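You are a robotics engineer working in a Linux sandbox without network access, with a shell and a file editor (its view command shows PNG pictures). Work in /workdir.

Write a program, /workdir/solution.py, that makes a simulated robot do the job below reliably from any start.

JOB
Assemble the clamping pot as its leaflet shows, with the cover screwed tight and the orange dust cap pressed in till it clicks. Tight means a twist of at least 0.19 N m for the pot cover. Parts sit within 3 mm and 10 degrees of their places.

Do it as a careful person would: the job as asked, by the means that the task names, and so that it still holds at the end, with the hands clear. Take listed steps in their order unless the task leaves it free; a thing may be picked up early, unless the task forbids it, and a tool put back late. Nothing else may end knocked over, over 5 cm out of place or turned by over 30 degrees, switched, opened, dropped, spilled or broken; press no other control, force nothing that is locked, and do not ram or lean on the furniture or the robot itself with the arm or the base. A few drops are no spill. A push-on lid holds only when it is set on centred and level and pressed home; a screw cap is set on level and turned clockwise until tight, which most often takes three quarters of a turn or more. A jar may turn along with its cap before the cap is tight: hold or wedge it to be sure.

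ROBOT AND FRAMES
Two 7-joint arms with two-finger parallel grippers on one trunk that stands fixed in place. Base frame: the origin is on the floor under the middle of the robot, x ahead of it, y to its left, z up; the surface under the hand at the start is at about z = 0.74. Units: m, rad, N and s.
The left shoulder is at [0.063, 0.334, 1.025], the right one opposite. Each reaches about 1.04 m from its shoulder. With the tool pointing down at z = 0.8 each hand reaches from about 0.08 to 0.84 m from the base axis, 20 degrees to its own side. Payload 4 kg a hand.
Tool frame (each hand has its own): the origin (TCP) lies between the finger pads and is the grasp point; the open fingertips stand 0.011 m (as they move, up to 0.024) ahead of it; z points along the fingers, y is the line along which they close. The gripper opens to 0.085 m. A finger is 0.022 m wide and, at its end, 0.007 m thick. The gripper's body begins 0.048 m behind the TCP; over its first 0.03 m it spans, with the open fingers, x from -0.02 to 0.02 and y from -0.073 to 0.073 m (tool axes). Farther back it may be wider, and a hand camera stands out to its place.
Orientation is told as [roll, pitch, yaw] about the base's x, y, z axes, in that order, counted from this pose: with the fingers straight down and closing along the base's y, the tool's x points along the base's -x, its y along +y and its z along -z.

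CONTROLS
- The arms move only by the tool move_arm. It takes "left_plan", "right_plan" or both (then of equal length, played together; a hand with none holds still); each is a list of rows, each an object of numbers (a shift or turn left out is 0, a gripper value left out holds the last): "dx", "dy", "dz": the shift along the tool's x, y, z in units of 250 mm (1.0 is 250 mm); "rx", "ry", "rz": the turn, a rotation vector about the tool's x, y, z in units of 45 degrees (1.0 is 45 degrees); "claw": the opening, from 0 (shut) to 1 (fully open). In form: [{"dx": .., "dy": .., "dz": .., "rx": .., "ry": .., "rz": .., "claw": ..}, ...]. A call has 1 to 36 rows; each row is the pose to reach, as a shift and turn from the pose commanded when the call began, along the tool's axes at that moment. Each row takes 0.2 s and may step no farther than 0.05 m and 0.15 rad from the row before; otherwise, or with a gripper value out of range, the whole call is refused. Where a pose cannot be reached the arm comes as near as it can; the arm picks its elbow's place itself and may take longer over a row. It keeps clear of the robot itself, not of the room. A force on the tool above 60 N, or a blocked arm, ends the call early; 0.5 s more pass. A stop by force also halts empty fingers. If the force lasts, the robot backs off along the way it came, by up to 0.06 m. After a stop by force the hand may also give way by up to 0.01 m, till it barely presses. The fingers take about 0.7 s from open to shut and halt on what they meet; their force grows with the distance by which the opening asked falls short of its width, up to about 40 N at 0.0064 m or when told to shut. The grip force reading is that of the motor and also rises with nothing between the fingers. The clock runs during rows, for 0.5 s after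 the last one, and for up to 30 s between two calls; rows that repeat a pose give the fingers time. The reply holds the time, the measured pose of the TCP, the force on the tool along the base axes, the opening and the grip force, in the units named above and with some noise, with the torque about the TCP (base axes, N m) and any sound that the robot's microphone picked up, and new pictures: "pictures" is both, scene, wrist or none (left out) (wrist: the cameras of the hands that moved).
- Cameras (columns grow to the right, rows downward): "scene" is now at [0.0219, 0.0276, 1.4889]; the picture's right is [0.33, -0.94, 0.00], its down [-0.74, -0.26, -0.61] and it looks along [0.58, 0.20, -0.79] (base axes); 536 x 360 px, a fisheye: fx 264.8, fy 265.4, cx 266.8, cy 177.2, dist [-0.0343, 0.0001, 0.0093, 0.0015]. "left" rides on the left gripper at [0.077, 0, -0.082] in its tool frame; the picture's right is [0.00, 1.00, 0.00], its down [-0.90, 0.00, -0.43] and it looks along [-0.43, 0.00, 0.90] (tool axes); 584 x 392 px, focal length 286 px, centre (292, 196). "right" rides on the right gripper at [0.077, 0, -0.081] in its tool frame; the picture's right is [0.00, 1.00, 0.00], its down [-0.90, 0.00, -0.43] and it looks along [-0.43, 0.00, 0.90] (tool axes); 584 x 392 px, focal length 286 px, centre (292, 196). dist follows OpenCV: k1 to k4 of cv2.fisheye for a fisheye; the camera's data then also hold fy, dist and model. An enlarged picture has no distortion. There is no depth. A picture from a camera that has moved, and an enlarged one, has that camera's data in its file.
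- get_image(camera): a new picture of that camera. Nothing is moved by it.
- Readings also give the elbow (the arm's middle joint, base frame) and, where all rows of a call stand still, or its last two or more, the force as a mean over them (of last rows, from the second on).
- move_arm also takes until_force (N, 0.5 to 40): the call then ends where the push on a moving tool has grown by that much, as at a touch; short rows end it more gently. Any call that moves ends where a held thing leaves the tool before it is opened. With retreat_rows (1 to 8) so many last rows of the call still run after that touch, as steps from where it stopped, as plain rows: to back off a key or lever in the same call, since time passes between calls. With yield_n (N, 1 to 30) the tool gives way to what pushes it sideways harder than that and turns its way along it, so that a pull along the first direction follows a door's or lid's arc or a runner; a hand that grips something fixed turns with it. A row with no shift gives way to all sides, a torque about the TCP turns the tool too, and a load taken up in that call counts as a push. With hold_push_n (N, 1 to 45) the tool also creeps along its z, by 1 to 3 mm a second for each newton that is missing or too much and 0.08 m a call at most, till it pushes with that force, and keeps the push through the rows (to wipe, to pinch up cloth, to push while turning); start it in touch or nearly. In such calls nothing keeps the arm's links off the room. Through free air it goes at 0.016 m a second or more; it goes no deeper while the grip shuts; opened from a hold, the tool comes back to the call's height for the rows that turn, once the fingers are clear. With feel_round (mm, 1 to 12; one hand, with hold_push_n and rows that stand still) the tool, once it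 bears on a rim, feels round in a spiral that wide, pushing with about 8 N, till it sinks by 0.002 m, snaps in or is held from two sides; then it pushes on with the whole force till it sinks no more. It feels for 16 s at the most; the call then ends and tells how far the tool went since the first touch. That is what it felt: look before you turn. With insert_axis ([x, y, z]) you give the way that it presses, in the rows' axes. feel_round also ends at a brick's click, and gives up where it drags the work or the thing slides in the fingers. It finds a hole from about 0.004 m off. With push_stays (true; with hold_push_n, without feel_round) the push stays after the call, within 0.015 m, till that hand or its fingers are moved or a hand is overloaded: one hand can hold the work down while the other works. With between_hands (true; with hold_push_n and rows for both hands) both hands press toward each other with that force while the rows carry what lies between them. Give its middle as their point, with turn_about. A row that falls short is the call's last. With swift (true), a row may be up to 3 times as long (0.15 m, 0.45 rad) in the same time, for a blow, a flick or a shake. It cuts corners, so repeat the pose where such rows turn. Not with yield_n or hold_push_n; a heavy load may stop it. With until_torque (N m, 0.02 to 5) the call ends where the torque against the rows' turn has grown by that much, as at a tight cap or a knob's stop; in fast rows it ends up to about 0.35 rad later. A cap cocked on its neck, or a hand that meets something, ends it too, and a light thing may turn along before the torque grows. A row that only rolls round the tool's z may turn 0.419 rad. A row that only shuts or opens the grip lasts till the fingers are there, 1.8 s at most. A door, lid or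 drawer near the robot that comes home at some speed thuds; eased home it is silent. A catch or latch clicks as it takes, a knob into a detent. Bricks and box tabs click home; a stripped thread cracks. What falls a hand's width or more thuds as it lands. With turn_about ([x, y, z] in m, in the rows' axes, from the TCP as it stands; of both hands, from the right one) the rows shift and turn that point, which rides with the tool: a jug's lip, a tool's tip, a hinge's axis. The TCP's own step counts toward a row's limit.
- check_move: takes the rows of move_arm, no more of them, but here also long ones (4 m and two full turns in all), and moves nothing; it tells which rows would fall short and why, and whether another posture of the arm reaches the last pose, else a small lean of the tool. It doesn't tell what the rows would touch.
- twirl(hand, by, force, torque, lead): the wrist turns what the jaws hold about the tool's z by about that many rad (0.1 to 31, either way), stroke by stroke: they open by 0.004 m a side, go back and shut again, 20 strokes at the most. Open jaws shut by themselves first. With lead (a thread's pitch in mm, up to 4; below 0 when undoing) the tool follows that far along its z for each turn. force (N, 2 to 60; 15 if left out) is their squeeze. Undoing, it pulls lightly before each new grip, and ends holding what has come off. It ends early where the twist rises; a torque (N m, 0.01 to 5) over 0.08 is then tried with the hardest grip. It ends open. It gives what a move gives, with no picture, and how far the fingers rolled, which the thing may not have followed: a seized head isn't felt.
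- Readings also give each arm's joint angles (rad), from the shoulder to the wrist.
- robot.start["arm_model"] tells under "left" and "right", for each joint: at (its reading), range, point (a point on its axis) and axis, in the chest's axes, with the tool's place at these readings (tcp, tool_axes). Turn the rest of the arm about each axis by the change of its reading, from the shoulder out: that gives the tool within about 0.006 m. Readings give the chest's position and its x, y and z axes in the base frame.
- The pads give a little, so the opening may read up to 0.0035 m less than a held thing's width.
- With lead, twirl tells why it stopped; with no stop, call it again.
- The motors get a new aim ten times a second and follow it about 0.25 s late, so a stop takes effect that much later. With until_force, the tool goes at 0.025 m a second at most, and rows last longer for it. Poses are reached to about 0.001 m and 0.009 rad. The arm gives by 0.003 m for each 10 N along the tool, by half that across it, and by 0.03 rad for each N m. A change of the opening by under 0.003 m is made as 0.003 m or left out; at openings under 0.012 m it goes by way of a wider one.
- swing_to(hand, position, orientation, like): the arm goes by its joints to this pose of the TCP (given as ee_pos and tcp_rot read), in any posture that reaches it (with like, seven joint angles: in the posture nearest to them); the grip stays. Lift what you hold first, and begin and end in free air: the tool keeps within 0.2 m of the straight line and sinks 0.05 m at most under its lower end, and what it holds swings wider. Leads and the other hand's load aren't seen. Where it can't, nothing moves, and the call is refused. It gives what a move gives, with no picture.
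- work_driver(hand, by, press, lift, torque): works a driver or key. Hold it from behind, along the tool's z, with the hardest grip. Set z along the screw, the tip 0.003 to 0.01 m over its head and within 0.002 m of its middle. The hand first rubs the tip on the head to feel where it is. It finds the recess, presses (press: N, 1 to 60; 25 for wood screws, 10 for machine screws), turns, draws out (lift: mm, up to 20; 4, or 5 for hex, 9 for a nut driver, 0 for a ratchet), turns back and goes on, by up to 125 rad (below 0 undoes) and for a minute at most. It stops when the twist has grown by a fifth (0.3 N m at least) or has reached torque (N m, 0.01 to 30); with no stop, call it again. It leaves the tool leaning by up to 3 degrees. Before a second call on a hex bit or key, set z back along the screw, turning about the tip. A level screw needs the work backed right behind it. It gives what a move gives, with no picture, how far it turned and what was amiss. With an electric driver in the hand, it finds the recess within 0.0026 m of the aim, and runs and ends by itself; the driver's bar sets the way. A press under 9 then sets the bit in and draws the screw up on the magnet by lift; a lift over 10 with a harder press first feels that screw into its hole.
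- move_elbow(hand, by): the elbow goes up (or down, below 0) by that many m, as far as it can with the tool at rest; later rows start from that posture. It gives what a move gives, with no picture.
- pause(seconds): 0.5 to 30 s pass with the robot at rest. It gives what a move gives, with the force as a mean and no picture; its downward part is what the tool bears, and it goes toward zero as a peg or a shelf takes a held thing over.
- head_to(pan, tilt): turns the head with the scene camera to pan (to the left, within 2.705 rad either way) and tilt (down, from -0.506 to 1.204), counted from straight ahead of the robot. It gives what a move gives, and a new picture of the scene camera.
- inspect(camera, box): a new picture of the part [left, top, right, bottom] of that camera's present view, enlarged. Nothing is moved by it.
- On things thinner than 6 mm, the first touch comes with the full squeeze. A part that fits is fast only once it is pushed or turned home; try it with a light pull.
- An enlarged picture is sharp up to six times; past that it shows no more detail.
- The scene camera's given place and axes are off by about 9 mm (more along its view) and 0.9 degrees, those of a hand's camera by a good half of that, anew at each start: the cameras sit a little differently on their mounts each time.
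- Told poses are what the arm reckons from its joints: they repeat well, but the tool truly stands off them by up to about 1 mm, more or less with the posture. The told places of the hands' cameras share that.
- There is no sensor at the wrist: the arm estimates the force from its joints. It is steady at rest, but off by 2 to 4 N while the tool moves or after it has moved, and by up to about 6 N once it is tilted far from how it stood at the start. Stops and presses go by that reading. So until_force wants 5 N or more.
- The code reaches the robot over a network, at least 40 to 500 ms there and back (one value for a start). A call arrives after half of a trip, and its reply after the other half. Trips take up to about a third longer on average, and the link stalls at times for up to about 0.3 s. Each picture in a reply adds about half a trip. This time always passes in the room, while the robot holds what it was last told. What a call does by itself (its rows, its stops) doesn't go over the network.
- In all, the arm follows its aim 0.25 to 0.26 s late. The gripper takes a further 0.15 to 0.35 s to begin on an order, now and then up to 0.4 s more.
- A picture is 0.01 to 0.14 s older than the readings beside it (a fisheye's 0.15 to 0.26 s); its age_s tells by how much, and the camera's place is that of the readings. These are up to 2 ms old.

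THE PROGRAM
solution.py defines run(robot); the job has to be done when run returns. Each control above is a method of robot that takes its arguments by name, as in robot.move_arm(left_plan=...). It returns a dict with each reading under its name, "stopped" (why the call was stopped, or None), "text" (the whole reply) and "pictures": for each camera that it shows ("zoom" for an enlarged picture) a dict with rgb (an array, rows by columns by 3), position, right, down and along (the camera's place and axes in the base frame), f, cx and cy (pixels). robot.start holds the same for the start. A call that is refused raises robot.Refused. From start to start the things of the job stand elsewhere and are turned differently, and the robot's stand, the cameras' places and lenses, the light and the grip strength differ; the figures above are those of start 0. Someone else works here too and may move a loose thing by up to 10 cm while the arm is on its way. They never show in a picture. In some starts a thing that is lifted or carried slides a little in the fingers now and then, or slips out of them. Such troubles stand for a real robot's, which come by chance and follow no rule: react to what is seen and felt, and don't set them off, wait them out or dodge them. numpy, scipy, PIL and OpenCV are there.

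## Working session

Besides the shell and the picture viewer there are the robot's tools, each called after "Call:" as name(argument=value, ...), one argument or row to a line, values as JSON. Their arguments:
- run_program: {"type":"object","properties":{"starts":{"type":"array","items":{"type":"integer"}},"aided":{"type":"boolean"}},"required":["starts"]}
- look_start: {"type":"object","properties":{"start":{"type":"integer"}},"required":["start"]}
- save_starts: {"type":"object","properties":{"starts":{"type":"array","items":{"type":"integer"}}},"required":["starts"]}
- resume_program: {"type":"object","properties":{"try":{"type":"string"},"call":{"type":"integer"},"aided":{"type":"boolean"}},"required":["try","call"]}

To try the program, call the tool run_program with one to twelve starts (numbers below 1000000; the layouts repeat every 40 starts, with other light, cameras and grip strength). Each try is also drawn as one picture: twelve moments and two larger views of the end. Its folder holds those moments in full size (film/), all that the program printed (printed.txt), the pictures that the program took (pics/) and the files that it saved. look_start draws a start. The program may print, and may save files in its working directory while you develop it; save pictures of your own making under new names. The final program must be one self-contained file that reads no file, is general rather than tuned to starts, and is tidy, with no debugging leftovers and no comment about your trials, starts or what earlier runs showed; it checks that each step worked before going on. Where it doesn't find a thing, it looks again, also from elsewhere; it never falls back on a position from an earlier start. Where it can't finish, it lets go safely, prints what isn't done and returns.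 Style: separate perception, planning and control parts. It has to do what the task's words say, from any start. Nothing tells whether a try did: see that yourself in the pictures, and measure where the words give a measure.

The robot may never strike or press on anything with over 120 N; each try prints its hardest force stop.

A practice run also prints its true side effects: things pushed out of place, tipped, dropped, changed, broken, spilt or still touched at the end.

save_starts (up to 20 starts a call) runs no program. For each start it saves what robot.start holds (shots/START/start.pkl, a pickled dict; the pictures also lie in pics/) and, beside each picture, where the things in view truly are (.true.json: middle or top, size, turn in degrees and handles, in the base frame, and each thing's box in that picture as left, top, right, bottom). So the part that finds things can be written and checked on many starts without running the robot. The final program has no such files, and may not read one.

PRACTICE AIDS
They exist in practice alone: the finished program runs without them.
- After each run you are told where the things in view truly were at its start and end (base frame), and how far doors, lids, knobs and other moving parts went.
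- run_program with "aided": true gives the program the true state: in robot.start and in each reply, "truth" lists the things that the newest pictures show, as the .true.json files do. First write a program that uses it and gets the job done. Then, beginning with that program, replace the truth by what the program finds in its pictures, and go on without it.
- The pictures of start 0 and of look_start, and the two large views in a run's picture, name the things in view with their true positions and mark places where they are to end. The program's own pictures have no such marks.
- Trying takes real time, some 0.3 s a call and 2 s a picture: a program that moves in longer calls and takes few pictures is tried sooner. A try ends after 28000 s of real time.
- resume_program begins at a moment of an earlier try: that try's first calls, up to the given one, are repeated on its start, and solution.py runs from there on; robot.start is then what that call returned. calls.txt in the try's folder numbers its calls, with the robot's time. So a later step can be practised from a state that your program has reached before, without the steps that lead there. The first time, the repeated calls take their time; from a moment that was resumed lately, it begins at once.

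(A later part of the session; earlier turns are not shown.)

View /workdir/v/a.png

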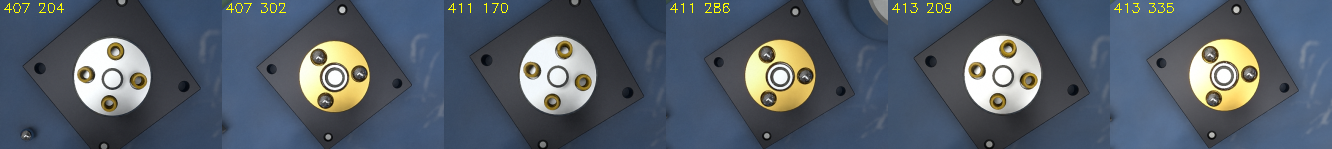

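```bash
cd /workdir && cat dev/e5.py | cut -c1-260; for r in 011 015 016 019 020 021 035 036 037 038 039 040 041 042 045 046 047 048 050 051; do echo "== $r"; head -c 900 runs/${r}_start5/printed.txt; echo; done
```

```text
def _run(robot):
    job=Job(robot); job.prepare()
    B=_STATE['B']; off=np.r_[(B-job.bench.base.p)[:2],0]
    hole=job.bench.base.apply([.045,.145,.012])
    job.use(job.arms[1]); arm=job.arm
    def tr():
        v=arm.look(hole,0.06); t=min((t for t in v.rec['truth'] if t['name']=='steel ball'),key=lambda t:gap(t['centre'],hole))
        return '#%d ball%s w%.1f g%.0f tipz%.1f F%s'%(_STATE['n'],_r(t['centre']-off-hole),arm.width*1000,arm.read('grip_force'),(arm.pose.p[2]-z0)*1000,np.round(arm.read('ft_force')).astype(int).tolist())
    R=attitude(np.pi); T=lambda z:Pose(hole+UP*(z*MM+tip_ahead(.012)),R)
    job.travel(T(25),0.018); arm.go(T(8)); arm.home_in(T(8)); arm.feel_to(T(-5).p[2],.7*MM,6); z0=arm.pose.p[2]
    _b.print('touch',_r(z0-T(0).p[2]),tr())
    for how in ['w10','w8','t2','t5','t12']:
        try:
            arm.go(T(7),width=.018); arm.home_in(T(7)); arm.feel_to(T(-5).p[2],.7*MM,6); arm.aim=T(0).at_height(z0+.0002); arm.play([arm.aim]*3)
            _b.print(how,tr())
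            if how[0]=='w': arm.play([arm.aim]*3,int(how[1:])*MM)
            else:
                s=arm.call('twirl',hand='left',by=-0.5,force=int(how[1:]),lead=-4); _b.print('   ',s); arm.aim=arm.pose
            _b.print('  shut',tr())
            for up in (2,3):
                arm.play(between(arm.reach,arm.aim,arm.aim.raised(up*MM),.7*MM)); _b.print('  up',tr())
        except Setback as e: _b.print('  ',e,tr())
        arm.go(arm.aim.at_height(z0+.003)); arm.set_fingers(.018)
== 011
SHORT left [-1.12078785e-02 -1.20047266e-02 -1.00000000e-04] [3.061, -0.934, 1.566, 1.445, 0.942, 1.648, -0.845]
SHORT left [-0.16381115  0.02812967 -0.04336122] [3.06, -0.941, 1.569, 1.435, 0.946, 1.642, -0.833]
SHORT left [ 0.06936939  0.13989003 -0.13727048] [3.061, -0.935, 1.59, 1.426, 0.941, 1.63, -0.789]
SHORT left [-0.15840601  0.02545033 -0.13627048] [3.063, -0.939, 1.593, 1.422, 0.942, 1.63, -0.785]
SHORT left [ 0.02178543 -0.14617328 -0.13157048] [3.063, -0.904, 1.667, 1.422, 0.904, 1.571, -0.812]
SHORT left [ 0.00837038 -0.00550516  0.0022483 ] [3.06, -1.236, 1.574, 1.449, 1.333, 1.597, -1.482]
SHORT left [-0.04676417 -0.00466727 -0.04324667] [3.061, -1.262, 1.585, 1.408, 1.339, 1.59, -1.44]

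== 015
Setback: the part slipped out of the fingers; Setback: the fingers closed to 22 mm on the ball; Setback: the fingers closed to 22 mm on the ball; Setback: the fingers closed to 22 mm on the ball; Setback: the fingers closed to 22 mm on the ball; Setback: the fingers closed to 22 mm on the ball; Setback: the fingers closed to 22 mm on the ball; Not done: put the three balls into the cage; screw the cover tight; press the dust cap in (the fingers closed 

== 016
start z 792.7 w 22.4 [0.0, 0.4, -1.8] 0.1 
touch z 783.9 w 18.4 [-1.1, 1.1, 0.2] 0.0 eft hand): the force on the tool changed by as muc
push z 783.8 w 18.4 [-1.1, 1.1, 1.6] 0.1 
shut z 783.9 w 9.6 [-0.9, 0.3, 1.5] 1.3 
lift z 796.5 w 8.8 [-0.9, 0.1, -0.1] 0.2 
touch z 783.8 w 17.6 [-1.6, -0.3, -0.4] 0.0 eft hand): the force on the tool changed by as muc
push z 783.7 w 17.6 [-2.9, 0.2, 3.6] 0.0 
shut z 784.0 w 12.5 [0.4, -0.7, 3.5] 0.2 
lift z 794.7 w 9.9 [-0.6, -0.3, -0.1] 0.1 
touch z 783.8 w 17.9 [-0.9, 0.9, 0.8] 0.1 eft hand): the force on the tool changed by as muc
push z 783.7 w 17.9 [-4.0, 2.1, 9.0] 0.0 
shut z 786.4 w 0.0 [-1.2, -0.6, 10.7] 14.1 
lift z 788.1 w 0.0 [-1.3, -2.1, -0.2] 19.2 eft hand): the held thing left the tool; the comma
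touch z 783.8 w 17.9 [-0.7, -0.7, -1.6] 0.0 eft hand): the force on the tool changed by as muc
push z 783.8 w 17.9 [-1.9, -0.3, 1.9] 0.3 
shut z
== 019
p0 h-1.0 w9.6/6N -> 9.6/5N | CRASH ^^^^^^^^^^^^^^^^^^^^^^^^^^^^^^^^^^^^^^^^^^^^^^^^^^^^^^^^^^^^^^^
  File "solution.py", line 1279, in follow
    stopped = self.play(poses + poses[-1:] * 2, width)
  File "solution.py", line 1274, in play
    raise Setback(f"the {self.side} arm fell short")
<run_path>.Setback: the left arm fell short


== 020

p0 touch -0.9 | h-1.6 w12.0/18N -> 12.0/18N | h0.2 w0.0/2N -> 0.0/1N | h5.5 w8.0/4N -> 8.0/5N | h5.4 w8.0/5N -> 7.7/4N | 
p30 touch 11.4 | h-0.9 w6.4/0N -> 6.4/0N | h-0.3 w7.2/0N -> 7.2/0N | h0.8 w6.4/0N -> 6.4/0N | h3.0 w6.4/0N -> 6.4/0N | CRASH ^^^^^^^^^^^^^^^^^^^^^^^^^^^^^^^^^^^^^^^^^^^^^^^^^^^^^^^^^^^^^^^
  File "solution.py", line 1279, in follow
    stopped = self.play(poses + poses[-1:] * 2, width)
  File "solution.py", line 1274, in play
    raise Setback(f"the {self.side} arm fell short")
<run_path>.Setback: the left arm fell short


== 021
side4 [-3.2 -8.9] [2. 2.] 758/31/-12 |  [-5.1 -8.2] [-0.  1.] 758/34/-23 |  [-5.9 -5.3] [-0.  0.] 758/34/-23 |  [-5.6 -3.6] [-0. -1.] 758/34/-23 |  [-6.4 -1.4] [-0. -3.] 758/34/-23 | 
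side6 [-5.2 -8.9] [2. 2.] 758/34/-24 |  [-6.1 -8.1] [1. 0.] 758/48/-26 |  [-7.9 -6.2] [ 1. -1.] 758/51/-28 |  [-8.  -3.7] [-0. -1.] 758/51/-28 |  [-9.1 -1.9] [-0. -2.] 758/51/-28 | 
side10 [-6.2 -9. ] [4. 3.] 758/52/-28 |  [-6.7 -8.2] [3. 2.] 758/57/-31 |  [-9.3 -6.1] [3. 1.] 758/75/-33 |  [-11.5  -5.1] [-0.  0.] 758/73/-28 |  [-12.7  -2.6] [-1. -1.] 758/74/-29 | 

== 035
touch -0.6 #43 ball[-0.8, 0.9, -2.0] w17.6 g1 tipz0.0 F[-1, -1, 0]
w10 #49 ball[0.2, 0.9, -2.0] w17.6 g0 tipz0.0 F[-1, -1, 0]
  shut #51 ball[0.2, 0.9, -2.0] w9.6 g0 tipz0.2 F[0, -1, 0]
  up #53 ball[0.2, 0.9, -2.0] w9.1 g0 tipz1.3 F[0, -1, 0]
  up #55 ball[0.2, 0.9, -2.0] w9.1 g0 tipz4.9 F[0, -2, 0]
w8 #65 ball[0.2, 0.9, -2.0] w18.4 g0 tipz0.1 F[0, -1, 0]
  shut #67 ball[0.2, 0.9, -2.0] w9.1 g1 tipz0.4 F[0, -2, 1]
  up #69 ball[0.2, 0.9, -2.0] w8.8 g0 tipz1.8 F[-1, -2, -1]
  up #71 ball[0.2, 0.9, -2.0] w8.8 g0 tipz4.5 F[0, -2, 0]
t2 #79 ball[0.2, 0.9, -2.0] w17.9 g0 tipz0.0 F[0, 0, -1]
    the jaws are shut, and hold nothing
  shut #81 ball[0.2, -0.1, -2.0] w0.0 g20 tipz3.3 F[-1, 0, 1]
  up #83 ball[0.2, -0.1, -2.0] w0.0 g19 tipz4.9 F[0, -1, -1]
  up #85 ball[0.2, -0.1, -2.0] w0.0 g20 tipz7.8 F[1, -2, 0]
t5 #95 ball[0.2, -0.1, -2.0] w17.9 g0 tipz-0.2 F[0, -1, -1]
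    the grip shut on no
== 036

w 0 d 2 touch -0.5 b-1,-2/31 e-8.7,0.0 F1,2| b1,-2/37 e-3.3,0.2 F-1,-2| b1,-2/43 e-2.6,1.3 F-1,-1| b1,-2/50 e-0.9,4.1 F-0,-0| b1,-2/50 e0.1,7.0 F-1,-1| b1,-2/50 e3.4,8.9 F1,-1| b1,-2/50 e7.4,9.1 F0,0| b1,-2/50 e11.7,8.5 F0,-1| b1,-2/50 e11.6,28.4 F1,-1|

w 0 d 4 touch -0.6 b1,-2/50 e-9.0,0.0 F-0,-0| b1,-2/53 e-2.9,0.4 F-4,-0| b1,-1/57 e-2.6,1.5 F-3,-0| b1,-2/75 e1.0,3.7 F0,1| b1,-2/75 e2.1,6.2 F0,-1| b1,-2/75 e4.9,7.9 F0,-0| b1,-2/75 e7.0,8.0 F0,-1| b1,-2/75 e10.4,7.1 F0,-1| b1,-2/75 e10.5,27.5 F-0,-0|

w 0.03 d 2 touch -0.7 b1,-2/75 e-9.7,0.0 F-0,6| b1,-2/76 e-3.5,0.4 F-2,0| b1,-1/83 e-2.9,2.0 F-2,-0| b1,-2/98 e-1.2,3.7 F-0,-0| b1,-2/98 e0.9,7.2 F-1,-1| b1,-2/98 e4.3,9.2 F-0,-1| b1,-2/98 e7.6,9.2 F0,0| b1,-2/98 e12.0,8.3 F-0,-2| b1,-2/98 e11.4,28.4 F-0,-2|

w 0.03 d 4 touch -0.8 b1,-2/98 e-8.9,0.0 F0,1| b1,-2/98 e-3.2,0.4 F-3,0| b1,-1/103 e-2.8,1.5 F-4,1| b-0,-2/115 e0.6,4.1 F-1,-1| b-
== 037
0 0 0 touch -0.74 1.0 | 0 15 0 touch -0.72 -0.0 | 0 35 0 touch -0.71 0.0 | 0 -35 0 touch 1.15 3.0 | 0 0 15 touch -1.54 0.0 | 0 0 35 touch -2.40 -0.0 | 0 0 -35 touch -2.02 -0.0 | 0 25 25 touch -2.04 0.0 | 0 0 0 touch -0.70 -0.0 | 0.012 0 0 touch -0.47 -0.0 | 0.04 0 0 touch -0.63 -1.0 | 
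over -1.5 -> -1.0 z -5.0 | over -0.5 -> -0.7 z -4.4 | over 0.5 -> -0.4 z -4.7 | over 1.5 -> 0.1 z -2.1 | over 2.5 -> 2.1 z -0.8 | over 3.5 -> 2.3 z -1.3 | over 5.0 -> 4.0 z -1.1 | clean

== 038

w 0 d 3 40 0 touch -0.6 b1,-2/31 e-10.7,0.0 F-1,1| b1,-2/30 e-6.3,-0.0 F-6,5| b1,-2/30 e-6.3,-0.0 F-7,3| b1,-2/30 e-6.2,0.1 F-7,2| b1,-2/37 e-4.7,1.9 F-6,2| b1,-2/41 e-1.6,3.6 F-3,4| b1,-2/42 e0.7,4.7 F0,0| b1,-2/42 e1.7,6.2 F0,0| b1,-2/42 e4.1,7.1 F-1,-1| b1,-2/42 e7.4,8.1 F-2,-1| b1,-2/42 e9.5,7.0 F-1,1| b1,-2/42 e9.8,27.4 F-0,0|

w 0 d 3 40 12 touch -0.2 b1,-2/42 e-10.7,0.0 F-1,1| b1,-2/43 e-6.8,-0.9 F-7,2| b1,-2/44 e-6.7,-0.9 F-8,1| b1,-2/52 e-6.0,0.3 F-7,0| b1,-2/64 e-4.8,1.4 F-5,0| b1,-2/77 e-3.3,2.7 F-4,0| b1,-2/85 e0.4,3.9 F0,-2| b1,-2/85 e2.5,5.3 F-2,-2| b1,-2/85 e4.7,6.7 F-0,-2| b1,-2/85 e6.8,7.4 F-2,-2| b1,-2/85 e9.3,7.4 F-1,-2| b1,-2/85 e9.8,27.2 F0,-1|

w 0.03 d 3 40 0 touch -0.2 b1,-2/85 e-10.7,-0.1 F-0,0| b1,-2/87 e-6.2,-0.4 F-6,4| b1,-2/87 e-6.2,-0.4 F-6,4| b1,-2/95 e-5.6,0.3 F-7,1| b1,-2/105 e-4.1,1.4 F-6,2| b1,-2/105 e-0.5,3.1 F-2,2| b1,-2/104 e0.6,4.0 F0,-1| b1,-2/104
== 039

w 0 d 3 30 15 touch -0.3 b1,-2/31 e-10.3,-0.0 F-0,1| b1,-2/31 e-6.1,-0.9 F-6,3| b1,-2/31 e-6.1,-0.2 F-6,1| b1,-1/31 e-5.3,1.3 F-6,0| b1,-1/32 e-5.0,2.2 F-6,0| b0,-2/38 e-0.3,3.9 F-1,1| b0,-2/39 e0.7,5.9 F1,-1| b0,-2/39 e2.5,8.0 F-1,-1| b0,-2/39 e5.8,9.2 F-2,-2| b0,-2/39 e9.6,8.0 F-0,-1| b0,-2/39 e9.7,28.2 F-2,-1|

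w 0 d 3 22 15 touch -0.4 b0,-2/39 e-10.4,0.0 F-1,0| b1,-2/44 e-5.6,-0.9 F-5,2| b1,-2/46 e-5.5,-0.5 F-6,-0| b1,-1/53 e-5.3,0.8 F-6,1| b1,-2/75 e-3.2,2.6 F-3,1| b1,-2/87 e-0.6,3.7 F-0,-1| b1,-2/85 e0.5,6.3 F0,-1| b1,-2/85 e2.8,7.2 F-0,-2| b1,-2/85 e6.0,8.4 F-2,-2| b1,-2/85 e9.4,8.4 F-1,-0| b1,-2/85 e9.7,28.2 F1,-0|

w 0 d 3 15 20 touch -0.2 b1,-2/85 e-10.7,0.0 F0,0| b1,-2/86 e-5.8,-0.6 F-5,3| b1,-2/87 e-5.3,-0.7 F-5,-1| b1,-2/90 e-5.3,0.1 F-5,-1| b1,-1/98 e-5.0,1.7 F-4,-1| b1,-2/126 e-0.7,3.9 F-2,-3| b1,-2/126 e-0.2,5.3 F-2,-2| b1,-2/126 e2.2,7.4 F-1,-1| b1,-2/126 e5.6,8.7 F0,-1
== 040
1.6 3 30 15 1 [-6.4 -1. ] b[0.0, 1.0, -2.0]/49
1.6 3 30 15 3 [-6.4 -1.1] b[0.0, -0.0, -2.0]/78
1.6 5 30 15 2 [-6.5 -0.8] b[0.0, 1.0, -2.0]/107
1.6 1.8 30 15 2 [-6.4 -0.8] b[0.0, -0.0, -2.0]/157
1.6 3 33 20 2 [-6.6 -1.1] b[0.0, 1.0, -2.0]/150
1.6 3 27 20 2 [-6.1 -0.9] b[0.0, 1.0, -2.0]/108
1.6 7 27 20 2 [-6.  -0.9] b[0.0, -0.0, -2.0]/76
1.6 3 30 20 6 [-6.  -1.1] b[0.0, 1.0, -2.0]/37
3.1 3 30 20 2 [-5.9 -1. ] b[0.0, -0.0, -2.0]/82
3.6 3 30 20 2 [-5.4 -1.4] b[-1.0, -0.0, -2.0]/132
2.7 3 30 -20 2 [-6.2 -0.8] b[-1.0, -0.0, -2.0]/145
2.3 3 30 20 2 [-6.4 -0.5] b[0.0, 1.0, -2.0]/102
clean

== 041

p0 touch -0.9 | h-0.7>-0.6 w11.5 -> 11.5 | h0.7>5.3 w0.0 -> 0.0 | h0.4>5.4 w0.0 -> 0.0 | h1.7>5.1 w0.0 -> 0.0 | h1.7>5.2 w0.0 -> 0.0 | h2.1>5.3 w0.0 -> 0.0 | h2.7>5.5 w0.0 -> 0.0 | CRASH p[2],.7*MM,6); arm.play([arm.aim]*2)
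                                                                                                       ~~~~~~~~^^^^^^^^^^^^^
  File "solution.py", line 1449, in play
    raise Cramped(f"the {self.side} arm fell short")
<run_path>.Cramped: the left arm fell short


== 042
1.6 3 30 20 1.2 10 3.6 [-6.4 -1.1] 13.0 b[0.0, 1.0, -2.0]/46 [-3.7  2.1] b[0.0, 1.0, -2.0]/56
1.6 3 26 20 1.2 10 3.6 [-6.2 -1. ] 12.0 b[0.0, 1.0, -1.0]/72 [-5.4  2.3] b[0.0, 1.0, -2.0]/90
1.6 3 22 20 1.2 10 3.6 [-6.  -1.2] 14.0 b[0.0, 1.0, 0.0]/109 [-5.1  2.6] b[0.0, 1.0, -2.0]/122
1.6 3 30 20 1.2 10 4.8 [-6.9 -1.1] 14.0 b[0.0, 1.0, -1.0]/141 [-5.6  2.1] b[0.0, -0.0, -2.0]/155
1.6 3 30 20 1.2 10 2.4 [-6.  -1.3] 14.0 b[0.0, 1.0, -2.0]/161 [-3.1  2.4] b[0.0, 1.0, -2.0]/148
1.6 1.5 28 20 1.2 10 3.6 [-6.2 -1.1] 15.0 b[0.0, 1.0, -2.0]/113 [-3.5  3.5] b[0.0, 1.0, -2.0]/113
1.6 6 28 20 1.2 10 3.6 [-6.  -1.3] 13.0 b[0.0, 1.0, -1.0]/105 [-5.5  0.4] b[0.0, 1.0, -2.0]/71
1.6 3 33 20 1.2 10 3.6 [-6.5 -1.3] 15.0 b[0.0, 1.0, -1.0]/57 [-5.2  1.8] b[0.0, 1.0, -2.0]/39
3.6 3 24 20 1.2 10 3.6 [-5.  -0.9] 13.0 b[-1.0, -0.0, 0.0]/71 [-3.6  2.9] b[-1.0, -0.0, -2.0]/93
3.6 3 28 20 1.2 10 3.6 [-5.2 -1.3] 14.0 
== 045
b[-0.0, 1.0, -2.0]/32 [-6.3 -0.8] | [-0,1,-2]/31 -6.0,-0.1,0.5 F-7,-0 | [-0,1,-2]/31 -6.0,-0.2,0.4 F-7,-0 | [-0,1,-1]/32 -5.7,0.7,0.9 F-7,1 | [-0,1,-1]/32 -5.7,0.9,0.9 F-6,1 | [-0,1,-1]/32 -5.5,1.1,0.9 F-6,1 | [-0,1,-1]/33 -5.2,2.0,0.9 F-7,1 | [-0,1,-2]/41 -4.9,2.4,1.1 F-5,2 | [-0,1,-2]/42 -3.5,2.3,1.4 F-4,2 | [-0,1,-2]/48 -2.9,2.7,1.7 F-3,1 | [-0,1,-2]/49 -2.7,2.8,1.7 F-3,1 | [-0,1,-2]/54 -1.7,3.1,1.3 F-3,1 | [-0,0,-2]/46 -1.6,3.3,1.3 F-1,-1 | 1.6 4 26 20 0.4 10 3.9 [-6.3 -1. ] 14.0 b[-0.0, 0.0, -2.0]/46
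b[-0.0, 1.0, -2.0]/53 [-6.  -0.9] | [-0,1,-2]/58 -5.7,-0.2,0.7 F-8,0 | [-0,1,-2]/58 -5.6,-0.1,0.7 F-8,0 | [-0,1,-1]/62 -5.3,0.6,0.9 F-7,0 | [-0,1,-1]/63 -5.2,0.7,0.9 F-7,0 | [-0,1,-1]/67 -5.2,1.7,1.1 F-6,0 | [-0,1,-1]/67 -5.2,1.7,1.1 F-7,0 | [-0,1,-1]/71 -5.1,2.7,0.6 F-7,0 | [-0,1,-1]/71 -5.1,2.7,0.5 F-7,1 | [-0,1,-2]/92 -0.1,3.9,0.1 F-3,0 | [-0,1,-2]/92 -0.2,3.8,0.1 F-3,0 | [-0,1,-2]/9
== 046
41 64 103 153 149 119 75 39 68 109 143 141 87 44 10 39    the left arm fell short b[-1.0, 1.0, -2.0]/39
   the left arm fell short b[-1.0, 1.0, -2.0]/39
   the left arm fell short b[-1.0, 1.0, -2.0]/39
   the left arm fell short b[-1.0, 1.0, -2.0]/39
clean

== 047
CRASH eback (most recent call last):
  File "solution.py", line 2039, in run
    try: _run(_Robot(robot))
         ~~~~^^^^^^^^^^^^^^^
  File "solution.py", line 2065, in _run
    path=path[::int(st/.2)]+path[-1:]
                    ~~^~~
TypeError: unsupported operand type(s) for /: 'tuple' and 'float'


== 048
49 101 153 170 176 116 55 46 59 81 91 102 143 166 145 116 84 57 clean

== 050

p 76 right 160 [1.347 0.003]
s4 w9.5 pr0.0: touch 1.2 1.7 F4 shut w9.9 z2.1 g0 -> w9.9 z9.8 [-1.0, 1.0, -2.0]
s4 w8.5 pr0.0: touch 1.7 2.1 F7 shut w8.3 z2.1 g0 -> w8.3 z9.8 [-1.0, 1.0, -2.0]
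the part slipped out s4 w0.0 pr0.0: touch 1.7 2.1 F4 shut w0.0 z2.9 g14 -> w0.0 z8.5 [-1.0, -0.0, -2.0]
s3 w9.0 pr1.0: touch 1.1 1.3 F5 shut w9.9 z1.8 g0 -> w9.9 z7.7 [-1.0, -0.0, -2.0]
s6 w9.0 pr1.0: touch 1.7 1.7 F6 shut w9.9 z1.6 g0 -> w9.9 z8.4 [-1.0, -0.0, -2.0]

p 68 right 150 [1.1   0.003]
s4 w9.5 pr0.0: touch -0.4 -0.3 F3 shut w9.9 z-0.2 g1 -> w9.6 z8.3 [0.0, 1.0, -2.0]
s4 w8.5 pr0.0: touch -0.5 -0.1 F2 shut w9.6 z-0.2 g0 -> w8.0 z7.1 [1.0, -0.0, -2.0]
the part slipped out s4 w0.0 pr0.0: touch -0.5 -0.3 F4 shut w0.0 z1.8 g14 -> w0.0 z7.2 [-1.0, -0.0, -2.0]
s3 w9.0 pr1.0: touch -0.2 -0.2 F4 shut w0.0 z1.9 g1 -> w8.0 z6.5 [-1.0, -0.0, -2.0]
s6 w9.0 pr1.0: touch -0.5 -0.4 F5 shut w9.1 z-0.4 g3 
== 051

p 75 right 160 [1.332 0.008]
s4 w9.3 pr0.0: touch -0.2 0.4 F4 shut w9.6 z0.7 g1 -> w9.6 z8.0 [0.0, 1.0, -2.0]
s4 w8.3 pr0.0: touch -0.2 -0.1 F4 shut w9.6 z0.3 g1 -> w8.0 z7.7 [0.0, 1.0, -2.0]
s3 w8.8 pr0.0: touch -0.1 0.3 F2 shut w9.6 z0.5 g0 -> w9.1 z7.6 [-1.0, -0.0, -2.0]
s5 w8.8 pr0.5: touch 0.0 0.1 F5 shut w9.1 z0.3 g0 -> w8.8 z7.5 [0.0, 1.0, -2.0]
the part slipped out s4 w7.0 pr1.5: touch -0.1 0.0 F5 shut w0.0 z2.1 g1 -> w6.7 z6.1 [-1.0, -0.0, -2.0]

p 78 right 160 [1.389 0.007]
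s4 w9.3 pr0.0: touch 6.3 6.4 F5 shut w8.8 z6.6 g0 -> w8.8 z13.8 [-1.0, -0.0, -2.0]
s4 w8.3 pr0.0: touch 5.5 5.6 F5 shut w7.7 z5.9 g0 -> w7.7 z13.5 [-1.0, -0.0, -2.0]
s3 w8.8 pr0.0: touch 5.7 6.2 F4 shut w9.6 z5.9 g0 -> w9.6 z14.2 [-1.0, -0.0, -2.0]
s5 w8.8 pr0.5: touch 5.6 5.6 F3 shut w9.1 z5.6 g0 -> w9.1 z12.4 [-1.0, -0.0, -2.0]
s4 w7.0 pr1.5: touch 5.5 5.5 F7 shut w6.4 z5.4 g0 -> w6.4 z11.9 [-1.0, -0.0, -
```

Call:
run_program(
  starts=[417,418,419,420,421,422,423,424,425,426,427,428],
)

```text
start 417: the program ran to its end; ended at 842 s after 362 calls; force stops 0; side effects: none; picture: runs/091_start417/film.png
truly, at the start (base frame, m): die spring middle [0.504, 0.331, 0.746], turned 0.0 degrees; die spring middle [0.523, 0.147, 0.759], turned 88.0 degrees; die spring middle [0.539, 0.05, 0.759], turned -99.0 degrees; die spring middle [0.563, 0.296, 0.759], turned -52.0 degrees; pot piston middle [0.434, 0.208, 0.756], turned -28.0 degrees; ball cage middle [0.466, 0.105, 0.753], turned 178.0 degrees; steel ball middle [0.543, 0.325, 0.746], turned 52.0 degrees; steel ball middle [0.501, 0.173, 0.754], turned 81.0 degrees; steel ball middle [0.442, 0.288, 0.754], turned -93.0 degrees; pot cover middle [0.398, -0.148, 0.783], turned -88.0 degrees; dust cap middle [0.644, -0.205, 0.759], turned 84.0 degrees; clamping pot base middle [0.55, -0.03, 0.772], turned -90.0 degrees; pot kit board middle [0.52, -0.03, 0.75], turned -90.0 degrees; sliding jaw middle [0.61, 0.478, 0.751], turned 92.0 degrees; clamping knob middle [0.697, 0.458, 0.758], turned -90.0 degrees; fixed jaw middle [0.61, 0.542, 0.751], turned 92.0 degrees
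truly, at the end (base frame, m): die spring middle [0.565, -0.046, 0.772], turned -86.0 degrees; die spring middle [0.536, -0.015, 0.772], turned 67.0 degrees; die spring middle [0.535, -0.045, 0.772], turned -1.0 degrees; pot piston middle [0.551, -0.03, 0.791], turned -29.0 degrees; ball cage middle [0.551, -0.03, 0.799], turned 149.0 degrees; steel ball middle [0.571, -0.03, 0.804], turned 83.0 degrees; steel ball middle [0.541, -0.012, 0.804], turned 81.0 degrees; steel ball middle [0.54, -0.047, 0.804], turned -95.0 degrees; pot cover middle [0.55, -0.03, 0.795], turned -88.0 degrees; dust cap middle [0.55, -0.03, 0.834], turned 85.0 degrees; fixed jaw middle [0.61, 0.542, 0.751], turned 92.0 degrees; sliding jaw middle [0.61, 0.478, 0.751], turned 92.0 degrees
Done: find the base on its board.
Done: put the four springs into the base.
Done: put the piston on the post.
Done: put the cage on the piston.
Done: put the three balls into the cage.
Done: screw the cover tight.
Done: press the dust cap in.

start 418: the program ran to its end; ended at 738 s after 365 calls; force stops 0; side effects: none; picture: runs/091_start418/film.png
truly, at the start (base frame, m): die spring middle [0.595, 0.116, 0.763], turned -29.0 degrees; die spring middle [0.685, 0.137, 0.746], turned 90.0 degrees; die spring middle [0.413, 0.292, 0.759], turned 137.0 degrees; die spring middle [0.514, 0.055, 0.759], turned 126.0 degrees; pot piston middle [0.482, 0.269, 0.756], turned 70.0 degrees; ball cage middle [0.416, 0.11, 0.753], turned 108.0 degrees; steel ball middle [0.485, 0.184, 0.754], turned 127.0 degrees; steel ball middle [0.562, 0.276, 0.754], turned 21.0 degrees; steel ball middle [0.542, 0.33, 0.746], turned 27.0 degrees; pot cover middle [0.565, -0.277, 0.783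], turned -11.0 degrees; dust cap middle [0.395, -0.15, 0.759], turned -54.0 degrees; sliding jaw middle [0.61, 0.478, 0.751], turned 92.0 degrees; fixed jaw middle [0.61, 0.542, 0.751], turned 92.0 degrees; clamping knob middle [0.697, 0.458, 0.758], turned -90.0 degrees; aluminium billet middle [0.701, 0.54, 0.757], turned 2.0 degrees; pot kit board middle [0.52, -0.03, 0.75], turned -90.0 degrees
truly, at the end (base frame, m): die spring middle [0.535, -0.015, 0.772], turned -51.0 degrees; die spring middle [0.565, -0.045, 0.772], turned 167.0 degrees; die spring middle [0.535, -0.045, 0.772], turned -165.0 degrees; pot piston middle [0.55, -0.03, 0.791], turned 69.0 degrees; steel ball middle [0.57, -0.03, 0.804], turned 126.0 degrees; steel ball middle [0.54, -0.012, 0.804], turned 22.0 degrees; steel ball middle [0.54, -0.047, 0.804], turned 40.0 degrees; pot cover middle [0.55, -0.03, 0.795], turned -12.0 degrees; dust cap middle [0.55, -0.03, 0.834], turned -53.0 degrees; fixed jaw middle [0.61, 0.542, 0.751], turned 92.0 degrees; sliding jaw middle [0.61, 0.478, 0.751], turned 92.0 degrees
Done: find the base on its board.
Done: put the four springs into the base.
Done: put the piston on the post.
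Done: put the cage on the piston.
Done: put the three balls into the cage.
Done: screw the cover tight.
Done: press the dust cap in.

start 419: the program ran to its end; ended at 776 s after 346 calls; force stops 0; side effects: none; picture: runs/091_start419/film.png
truly, at the start (base frame, m): die spring middle [0.496, 0.293, 0.759], turned 170.0 degrees; die spring middle [0.654, 0.123, 0.759], turned -123.0 degrees; die spring middle [0.604, 0.282, 0.759], turned 47.0 degrees; die spring middle [0.652, 0.196, 0.759], turned 121.0 degrees; pot piston middle [0.425, 0.211, 0.756], turned 136.0 degrees; ball cage middle [0.402, 0.08, 0.753], turned 125.0 degrees; steel ball middle [0.63, 0.072, 0.754], turned -98.0 degrees; steel ball middle [0.509, 0.191, 0.754], turned 2.0 degrees; steel ball middle [0.549, 0.06, 0.754], turned -147.0 degrees; pot cover middle [0.536, -0.259, 0.783], turned 96.0 degrees; dust cap middle [0.379, -0.2, 0.759], turned 100.0 degrees; clamping pot base middle [0.55, -0.03, 0.772], turned -90.0 degrees; pot kit board middle [0.52, -0.03, 0.75], turned -90.0 degrees; leaflet middle [0.831, -0.18, 0.873], turned -100.0 degrees; sliding jaw middle [0.61, 0.478, 0.751], turned 92.0 degrees; clamping knob middle [0.697, 0.458, 0.758], turned -90.0 degrees
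truly, at the end (base frame, m): die spring middle [0.565, -0.045, 0.772], turned 103.0 degrees; die spring middle [0.566, -0.016, 0.772], turned -65.0 degrees; die spring middle [0.535, -0.045, 0.772], turned 85.0 degrees; die spring middle [0.535, -0.015, 0.772], turned 91.0 degrees; pot piston middle [0.55, -0.03, 0.791], turned 135.0 degrees; ball cage middle [0.55, -0.03, 0.799], turned 149.0 degrees; steel ball middle [0.54, -0.013, 0.804], turned -100.0 degrees; steel ball middle [0.54, -0.048, 0.804], turned 0.0 degrees; steel ball middle [0.57, -0.031, 0.804], turned -146.0 degrees; pot cover middle [0.55, -0.03, 0.795], turned 95.0 degrees; dust cap middle [0.55, -0.03, 0.834], turned 100.0 degrees; fixed jaw middle [0.61, 0.542, 0.751], turned 92.0 degrees; sliding jaw middle [0.61, 0.478, 0.751], turned 92.0 degrees
Done: find the base on its board.
Done: put the four springs into the base.
Done: put the piston on the post.
Setback: the part slipped out of the fingers
Setback: the part slipped out of the fingers
Done: put the cage on the piston.
Done: put the three balls into the cage.
Done: screw the cover tight.
Done: press the dust cap in.

start 420: the program ran to its end; ended at 648 s after 320 calls; force stops 0; side effects: none; picture: runs/091_start420/film.png
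truly, at the start (base frame, m): die spring middle [0.588, -0.037, 0.759], turned 168.0 degrees; die spring middle [0.567, 0.038, 0.759], turned -114.0 degrees; die spring middle [0.569, 0.156, 0.759], turned -172.0 degrees; die spring middle [0.736, 0.021, 0.751], turned -33.0 degrees; pot piston middle [0.498, 0.137, 0.756], turned -11.0 degrees; ball cage middle [0.524, -0.025, 0.753], turned 51.0 degrees; steel ball middle [0.621, -0.05, 0.754], turned -145.0 degrees; steel ball middle [0.686, -0.077, 0.754], turned -68.0 degrees; steel ball middle [0.494, -0.103, 0.754], turned -94.0 degrees; pot cover middle [0.644, -0.419, 0.783], turned -70.0 degrees; dust cap middle [0.548, -0.318, 0.761], turned 83.0 degrees; clamping pot base middle [0.6, -0.18, 0.772], turned -90.0 degrees; pot kit board middle [0.57, -0.18, 0.75], turned -90.0 degrees; sliding jaw middle [0.66, 0.328, 0.751], turned 92.0 degrees; clamping knob middle [0.747, 0.308, 0.758], turned -90.0 degrees; fixed jaw middle [0.66, 0.392, 0.751], turned 92.0 degrees
truly, at the end (base frame, m): die spring middle [0.615, -0.165, 0.772], turned 177.0 degrees; die spring middle [0.586, -0.165, 0.772], turned -155.0 degrees; die spring middle [0.615, -0.194, 0.772], turned -83.0 degrees; die spring middle [0.585, -0.195, 0.772], turned -23.0 degrees; pot piston middle [0.6, -0.18, 0.791], turned -21.0 degrees; ball cage middle [0.6, -0.18, 0.799], turned 29.0 degrees; steel ball middle [0.59, -0.197, 0.804], turned -146.0 degrees; steel ball middle [0.62, -0.18, 0.804], turned -69.0 degrees; steel ball middle [0.59, -0.162, 0.804], turned -94.0 degrees; pot cover middle [0.6, -0.18, 0.795], turned -70.0 degrees; dust cap middle [0.6, -0.18, 0.834], turned 92.0 degrees
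Done: find the base on its board.
Done: put the four springs into the base.
Done: put the piston on the post.
Done: put the cage on the piston.
Done: put the three balls into the cage.
Done: screw the cover tight.
Done: press the dust cap in.

start 421: the program ran to its end; ended at 671 s after 328 calls; force stops 0; side effects: none; picture: runs/091_start421/film.png
truly, at the start (base frame, m): die spring middle [0.501, 0.247, 0.759], turned -97.0 degrees; die spring middle [0.618, 0.332, 0.751], turned -116.0 degrees; die spring middle [0.747, 0.176, 0.759], turned -122.0 degrees; die spring middle [0.716, 0.29, 0.759], turned 72.0 degrees; pot piston middle [0.597, 0.2, 0.756], turned -75.0 degrees; ball cage middle [0.749, 0.079, 0.753], turned -117.0 degrees; steel ball middle [0.753, 0.257, 0.754], turned -132.0 degrees; steel ball middle [0.521, 0.044, 0.754], turned -170.0 degrees; pot cover middle [0.639, -0.298, 0.783], turned -90.0 degrees; dust cap middle [0.592, -0.132, 0.759], turned -32.0 degrees; pot kit board middle [0.62, -0.03, 0.75], turned -90.0 degrees; clamping pot base middle [0.65, -0.03, 0.772], turned -90.0 degrees; sliding jaw middle [0.71, 0.478, 0.751], turned 92.0 degrees
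truly, at the end (base frame, m): die spring middle [0.635, -0.014, 0.772], turned -128.0 degrees; die spring middle [0.665, -0.045, 0.772], turned -157.0 degrees; die spring middle [0.666, -0.015, 0.772], turned -72.0 degrees; die spring middle [0.635, -0.044, 0.772], turned 72.0 degrees; pot piston middle [0.65, -0.03, 0.791], turned -75.0 degrees; steel ball middle [0.641, -0.012, 0.804], turned -129.0 degrees; steel ball middle [0.671, -0.03, 0.804], turned -170.0 degrees; pot cover middle [0.65, -0.03, 0.795], turned -90.0 degrees; dust cap middle [0.65, -0.03, 0.835], turned -32.0 degrees
Done: find the base on its board.
Done: put the four springs into the base.
Done: put the piston on the post.
Done: put the cage on the piston.
Done: put the three balls into the cage.
Done: screw the cover tight.
Done: press the dust cap in.

start 422: the program ran to its end; ended at 758 s after 347 calls; force stops 0; side effects: none; picture: runs/091_start422/film.png
truly, at the start (base frame, m): die spring middle [0.607, 0.006, 0.759], turned -2.0 degrees; die spring middle [0.41, 0.239, 0.759], turned 139.0 degrees; die spring middle [0.679, 0.201, 0.751], turned -166.0 degrees; die spring middle [0.508, 0.044, 0.759], turned -146.0 degrees; pot piston middle [0.439, 0.034, 0.756], turned 60.0 degrees; ball cage middle [0.493, 0.273, 0.751], turned 113.0 degrees; steel ball middle [0.571, 0.108, 0.754], turned 85.0 degrees; steel ball middle [0.584, 0.165, 0.766], turned 14.0 degrees; steel ball middle [0.401, 0.157, 0.754], turned -100.0 degrees; pot cover middle [0.608, -0.323, 0.783], turned -132.0 degrees; dust cap middle [0.391, -0.284, 0.759], turned 29.0 degrees; clamping pot base middle [0.55, -0.08, 0.772], turned -90.0 degrees; pot kit board middle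 [0.52, -0.08, 0.75], turned -90.0 degrees; sliding jaw middle [0.61, 0.428, 0.751], turned 92.0 degrees; clamping knob middle [0.697, 0.408, 0.758], turned -90.0 degrees; leaflet middle [0.868, -0.211, 0.873], turned -76.0 degrees
truly, at the end (base frame, m): die spring middle [0.565, -0.066, 0.772], turned 15.0 degrees; die spring middle [0.565, -0.095, 0.772], turned 111.0 degrees; die spring middle [0.534, -0.095, 0.772], turned -107.0 degrees; die spring middle [0.536, -0.065, 0.772], turned -153.0 degrees; pot piston middle [0.55, -0.08, 0.791], turned 59.0 degrees; ball cage middle [0.551, -0.081, 0.799], turned 29.0 degrees; steel ball middle [0.541, -0.063, 0.804], turned 91.0 degrees; steel ball middle [0.54, -0.098, 0.804], turned 20.0 degrees; steel ball middle [0.571, -0.081, 0.804], turned -105.0 degrees; pot cover middle [0.55, -0.08, 0.795], turned -133.0 degrees; dust cap middle [0.55, -0.08, 0.834], turned 29.0 degrees; fixed jaw middle [0.61, 0.492, 0.751], turned 92.0 degrees; sliding jaw middle [0.61, 0.428, 0.751], turned 92.0 degrees
Done: find the base on its board.
Setback: the spring doesn't look as it did from above
Setback: the spring is no longer where it was
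Done: put the four springs into the base.
Done: put the piston on the post.
Done: put the cage on the piston.
Done: put the three balls into the cage.
Done: screw the cover tight.
Done: press the dust cap in.

start 423: the program ran to its end; ended at 774 s after 337 calls; force stops 0; side effects: none; picture: runs/091_start423/film.png
truly, at the start (base frame, m): die spring middle [0.629, -0.039, 0.759], turned 78.0 degrees; die spring middle [0.544, 0.217, 0.751], turned 101.0 degrees; die spring middle [0.669, 0.138, 0.759], turned -163.0 degrees; die spring middle [0.733, 0.112, 0.751], turned -98.0 degrees; pot piston middle [0.461, 0.186, 0.756], turned 73.0 degrees; ball cage middle [0.69, 0.2, 0.753], turned -31.0 degrees; steel ball middle [0.601, 0.165, 0.754], turned 149.0 degrees; steel ball middle [0.476, 0.064, 0.754], turned 23.0 degrees; steel ball middle [0.562, 0.1, 0.754], turned 41.0 degrees; pot cover middle [0.575, -0.383, 0.783], turned 70.0 degrees; dust cap middle [0.696, -0.309, 0.759], turned -56.0 degrees; sliding jaw middle [0.66, 0.378, 0.751], turned 92.0 degrees; clamping pot base middle [0.6, -0.13, 0.772], turned -90.0 degrees; pot kit board middle [0.57, -0.13, 0.75], turned -90.0 degrees; clamping knob middle [0.747, 0.358, 0.758], turned -90.0 degrees; fixed jaw middle [0.66, 0.442, 0.751], turned 92.0 degrees
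truly, at the end (base frame, m): die spring middle [0.615, -0.115, 0.772], turned 87.0 degrees; die spring middle [0.616, -0.145, 0.772], turned 69.0 degrees; die spring middle [0.586, -0.115, 0.772], turned -174.0 degrees; die spring middle [0.586, -0.145, 0.772], turned -58.0 degrees; pot piston middle [0.6, -0.13, 0.791], turned 63.0 degrees; ball cage middle [0.6, -0.131, 0.799], turned 29.0 degrees; steel ball middle [0.59, -0.148, 0.804], turned 132.0 degrees; steel ball middle [0.591, -0.113, 0.804], turned 23.0 degrees; steel ball middle [0.62, -0.131, 0.804], turned 40.0 degrees; pot cover middle [0.6, -0.13, 0.795], turned 81.0 degrees; dust cap middle [0.6, -0.13, 0.834], turned -52.0 degrees; fixed jaw middle [0.66, 0.442, 0.751], turned 92.0 degrees
Done: find the base on its board.
Done: put the four springs into the base.
Done: put the piston on the post.
Done: put the cage on the piston.
Done: put the three balls into the cage.
Done: screw the cover tight.
Setback: the dust cap doesn't look as it did from above
Done: press the dust cap in.

start 424: the program ran to its end; ended at 683 s after 329 calls; force stops 0; side effects: none; picture: runs/091_start424/film.png
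truly, at the start (base frame, m): die spring middle [0.589, 0.293, 0.759], turned 122.0 degrees; die spring middle [0.474, 0.294, 0.759], turned 51.0 degrees; die spring middle [0.645, 0.168, 0.759], turned -149.0 degrees; die spring middle [0.666, 0.11, 0.759], turned -173.0 degrees; pot piston middle [0.414, 0.259, 0.756], turned -22.0 degrees; ball cage middle [0.411, 0.165, 0.753], turned -89.0 degrees; steel ball middle [0.593, 0.187, 0.766], turned 123.0 degrees; steel ball middle [0.614, 0.331, 0.746], turned 96.0 degrees; steel ball middle [0.463, 0.126, 0.754], turned 150.0 degrees; pot cover middle [0.59, -0.199, 0.783], turned -90.0 degrees; dust cap middle [0.616, -0.299, 0.759], turned -25.0 degrees; pot kit board middle [0.52, -0.03, 0.75], turned -90.0 degrees; clamping pot base middle [0.55, -0.03, 0.772], turned -90.0 degrees; sliding jaw middle [0.61, 0.478, 0.751], turned 92.0 degrees; clamping knob middle [0.697, 0.458, 0.758], turned -90.0 degrees; fixed jaw middle [0.61, 0.542, 0.751], turned 92.0 degrees
truly, at the end (base frame, m): die spring middle [0.535, -0.045, 0.772], turned 173.0 degrees; die spring middle [0.565, -0.045, 0.772], turned 20.0 degrees; die spring middle [0.535, -0.015, 0.772], turned -172.0 degrees; die spring middle [0.565, -0.015, 0.772], turned -116.0 degrees; pot piston middle [0.551, -0.03, 0.791], turned -23.0 degrees; ball cage middle [0.55, -0.029, 0.799], turned -91.0 degrees; steel ball middle [0.541, -0.047, 0.804], turned 125.0 degrees; steel ball middle [0.571, -0.03, 0.804], turned 106.0 degrees; steel ball middle [0.541, -0.012, 0.804], turned 149.0 degrees; pot cover middle [0.55, -0.03, 0.795], turned -91.0 degrees; dust cap middle [0.55, -0.03, 0.834], turned -15.0 degrees; fixed jaw middle [0.61, 0.542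, 0.751], turned 92.0 degrees; sliding jaw middle [0.61, 0.478, 0.751], turned 92.0 degrees
Done: find the base on its board.
Done: put the four springs into the base.
Done: put the piston on the post.
Done: put the cage on the piston.
Done: put the three balls into the cage.
Done: screw the cover tight.
Done: press the dust cap in.

start 425: the program ran to its end; ended at 826 s after 411 calls; force stops 0; side effects: none; picture: runs/091_start425/film.png
truly, at the start (base frame, m): die spring middle [0.713, 0.296, 0.759], turned -129.0 degrees; die spring middle [0.59, 0.227, 0.759], turned -114.0 degrees; die spring middle [0.533, 0.208, 0.759], turned -165.0 degrees; pot piston middle [0.556, 0.281, 0.756], turned 104.0 degrees; ball cage middle [0.539, 0.077, 0.753], turned -152.0 degrees; steel ball middle [0.679, 0.288, 0.754], turned 76.0 degrees; steel ball middle [0.767, 0.179, 0.754], turned -105.0 degrees; steel ball middle [0.54, 0.154, 0.754], turned 44.0 degrees; pot cover middle [0.692, -0.273, 0.783], turned -159.0 degrees; dust cap middle [0.551, -0.283, 0.759], turned 45.0 degrees; clamping pot base middle [0.65, -0.03, 0.772], turned -90.0 degrees; pot kit board middle [0.62, -0.03, 0.75], turned -90.0 degrees; sliding jaw middle [0.71, 0.478, 0.751], turned 92.0 degrees
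truly, at the end (base frame, m): die spring middle [0.635, -0.045, 0.772], turned -86.0 degrees; die spring middle [0.666, -0.015, 0.772], turned -65.0 degrees; die spring middle [0.635, -0.015, 0.772], turned 162.0 degrees; pot piston middle [0.65, -0.03, 0.791], turned 104.0 degrees; ball cage middle [0.65, -0.03, 0.799], turned 150.0 degrees; steel ball middle [0.67, -0.03, 0.804], turned 105.0 degrees; steel ball middle [0.639, -0.047, 0.804], turned -106.0 degrees; steel ball middle [0.64, -0.012, 0.804], turned 44.0 degrees; pot cover middle [0.65, -0.03, 0.795], turned -160.0 degrees; dust cap middle [0.65, -0.03, 0.835], turned 45.0 degrees
Done: find the base on its board.
Done: put the four springs into the base.
Done: put the piston on the post.
Setback: the part slipped out of the fingers
Done: put the cage on the piston.
Done: put the three balls into the cage.
Done: screw the cover tight.
Done: press the dust cap in.

start 426: the program ran to its end; ended at 676 s after 326 calls; force stops 0; side effects: none; picture: runs/091_start426/film.png
truly, at the start (base frame, m): die spring middle [0.664, 0.181, 0.759], turned 81.0 degrees; die spring middle [0.671, 0.367, 0.751], turned -137.0 degrees; die spring middle [0.836, 0.171, 0.751], turned -127.0 degrees; die spring middle [0.837, 0.26, 0.751], turned -172.0 degrees; pot piston middle [0.634, 0.244, 0.756], turned -99.0 degrees; ball cage middle [0.74, 0.367, 0.752], turned 58.0 degrees; steel ball middle [0.561, 0.091, 0.754], turned 119.0 degrees; steel ball middle [0.692, 0.179, 0.766], turned 146.0 degrees; steel ball middle [0.624, 0.326, 0.754], turned 116.0 degrees; pot cover middle [0.73, -0.232, 0.783], turned -35.0 degrees; dust cap middle [0.535, -0.104, 0.759], turned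 -12.0 degrees; sliding jaw middle [0.76, 0.528, 0.751], turned 92.0 degrees; fixed jaw middle [0.76, 0.592, 0.751], turned 92.0 degrees; pot kit board middle [0.67, 0.02, 0.75], turned -90.0 degrees; clamping pot base middle [0.7, 0.02, 0.772], turned -90.0 degrees
truly, at the end (base frame, m): die spring middle [0.715, 0.004, 0.772], turned -177.0 degrees; die spring middle [0.686, 0.035, 0.772], turned -157.0 degrees; die spring middle [0.685, 0.005, 0.772], turned -133.0 degrees; pot piston middle [0.7, 0.02, 0.791], turned -110.0 degrees; ball cage middle [0.7, 0.019, 0.799], turned 29.0 degrees; steel ball middle [0.69, 0.038, 0.804], turned 120.0 degrees; steel ball middle [0.72, 0.02, 0.804], turned 97.0 degrees; pot cover middle [0.7, 0.02, 0.795], turned -26.0 degrees; dust cap middle [0.7, 0.02, 0.835], turned -1.0 degrees
Done: find the base on its board.
Done: put the four springs into the base.
Done: put the piston on the post.
Done: put the cage on the piston.
Done: put the three balls into the cage.
Done: screw the cover tight.
Done: press the dust cap in.

start 427: the program ran to its end; ended at 658 s after 317 calls; force stops 0; side effects: none; picture: runs/091_start427/film.png
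truly, at the start (base frame, m): die spring middle [0.411, 0.082, 0.759], turned -113.0 degrees; die spring middle [0.664, 0.006, 0.759], turned 41.0 degrees; die spring middle [0.511, -0.039, 0.759], turned 79.0 degrees; die spring middle [0.625, 0.231, 0.751], turned -16.0 degrees; pot piston middle [0.652, 0.166, 0.756], turned -32.0 degrees; ball cage middle [0.473, 0.223, 0.751], turned 105.0 degrees; steel ball middle [0.422, 0.122, 0.754], turned -124.0 degrees; steel ball middle [0.608, 0.035, 0.766], turned 101.0 degrees; steel ball middle [0.675, 0.068, 0.746], turned -102.0 degrees; pot cover middle [0.393, -0.247, 0.783], turned -118.0 degrees; dust cap middle [0.416, -0.354, 0.759], turned -145.0 degrees; clamping pot base middle [0.55, -0.13, 0.772], turned -90.0 degrees; pot kit board middle [0.52, -0.13, 0.75], turned -90.0 degrees; sliding jaw middle [0.61, 0.378, 0.751], turned 92.0 degrees; clamping knob middle [0.697, 0.358, 0.758], turned -90.0 degrees; towel middle [0.796, 0.095, 0.759], its own corners [[0.779, 0.086, 0.741], [0.737, 0.011, 0.752], [0.846, 0.01, 0.741], [0.881, 0.213, 0.741]], 25% lying open
truly, at the end (base frame, m): die spring middle [0.535, -0.145, 0.772], turned 157.0 degrees; die spring middle [0.536, -0.115, 0.772], turned 31.0 degrees; die spring middle [0.565, -0.116, 0.772], turned 158.0 degrees; die spring middle [0.565, -0.146, 0.772], turned -47.0 degrees; pot piston middle [0.55, -0.13, 0.791], turned -32.0 degrees; ball cage middle [0.551, -0.13, 0.799], turned 29.0 degrees; steel ball middle [0.54, -0.147, 0.804], turned -128.0 degrees; steel ball middle [0.571, -0.13, 0.804], turned 100.0 degrees; steel ball middle [0.54, -0.113, 0.804], turned -102.0 degrees; pot cover middle [0.55, -0.13, 0.795], turned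 -117.0 degrees; dust cap middle [0.55, -0.13, 0.835], turned -145.0 degrees; fixed jaw middle [0.61, 0.442, 0.751], turned 92.0 degrees; sliding jaw middle [0.61, 0.378, 0.751], turned 92.0 degrees
Done: find the base on its board.
Done: put the four springs into the base.
Done: put the piston on the post.
Done: put the cage on the piston.
Done: put the three balls into the cage.
Done: screw the cover tight.
Done: press the dust cap in.

start 428: the program ran to its end; ended at 766 s after 334 calls; force stops 0; side effects: none; picture: runs/091_start428/film.png
truly, at the start (base frame, m): die spring middle [0.677, 0.139, 0.751], turned -165.0 degrees; die spring middle [0.625, 0.26, 0.759], turned 154.0 degrees; die spring middle [0.49, 0.304, 0.759], turned 168.0 degrees; die spring middle [0.511, 0.25, 0.759], turned -77.0 degrees; pot piston middle [0.562, 0.389, 0.748], turned 151.0 degrees; ball cage middle [0.46, 0.165, 0.753], turned -70.0 degrees; steel ball middle [0.593, 0.33, 0.754], turned 6.0 degrees; steel ball middle [0.522, 0.245, 0.754], turned 1.0 degrees; steel ball middle [0.513, 0.105, 0.754], turned 157.0 degrees; pot cover middle [0.458, -0.19, 0.783], turned -35.0 degrees; dust cap middle [0.359, -0.123, 0.754], turned 38.0 degrees; clamping pot base middle [0.55, 0.02, 0.772], turned -90.0 degrees; pot kit board middle [0.52, 0.02, 0.75], turned -90.0 degrees; sliding jaw middle [0.61, 0.528, 0.751], turned 92.0 degrees; clamping knob middle [0.697, 0.508, 0.758], turned -90.0 degrees
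truly, at the end (base frame, m): die spring middle [0.566, 0.034, 0.772], turned -126.0 degrees; die spring middle [0.535, 0.005, 0.772], turned -157.0 degrees; die spring middle [0.565, 0.005, 0.772], turned 147.0 degrees; die spring middle [0.535, 0.035, 0.772], turned -95.0 degrees; pot piston middle [0.55, 0.02, 0.791], turned 71.0 degrees; ball cage middle [0.55, 0.02, 0.799], turned -91.0 degrees; steel ball middle [0.54, 0.003, 0.804], turned 36.0 degrees; steel ball middle [0.541, 0.038, 0.804], turned 10.0 degrees; steel ball middle [0.571, 0.02, 0.804], turned 157.0 degrees; pot cover middle [0.55, 0.02, 0.795], turned -35.0 degrees; dust cap middle [0.55, 0.02, 0.834], turned 45.0 degrees; fixed jaw middle [0.61, 0.592, 0.751], turned 92.0 degrees; sliding jaw middle [0.61, 0.528, 0.751], turned 92.0 degrees
Done: find the base on its board.
Setback: the spring doesn't look as it did from above
Setback: the spring is no longer where it was
Done: put the four springs into the base.
Done: put the piston on the post.
Done: put the cage on the piston.
Done: put the three balls into the cage.
Done: screw the cover tight.
Done: press the dust cap in.
```

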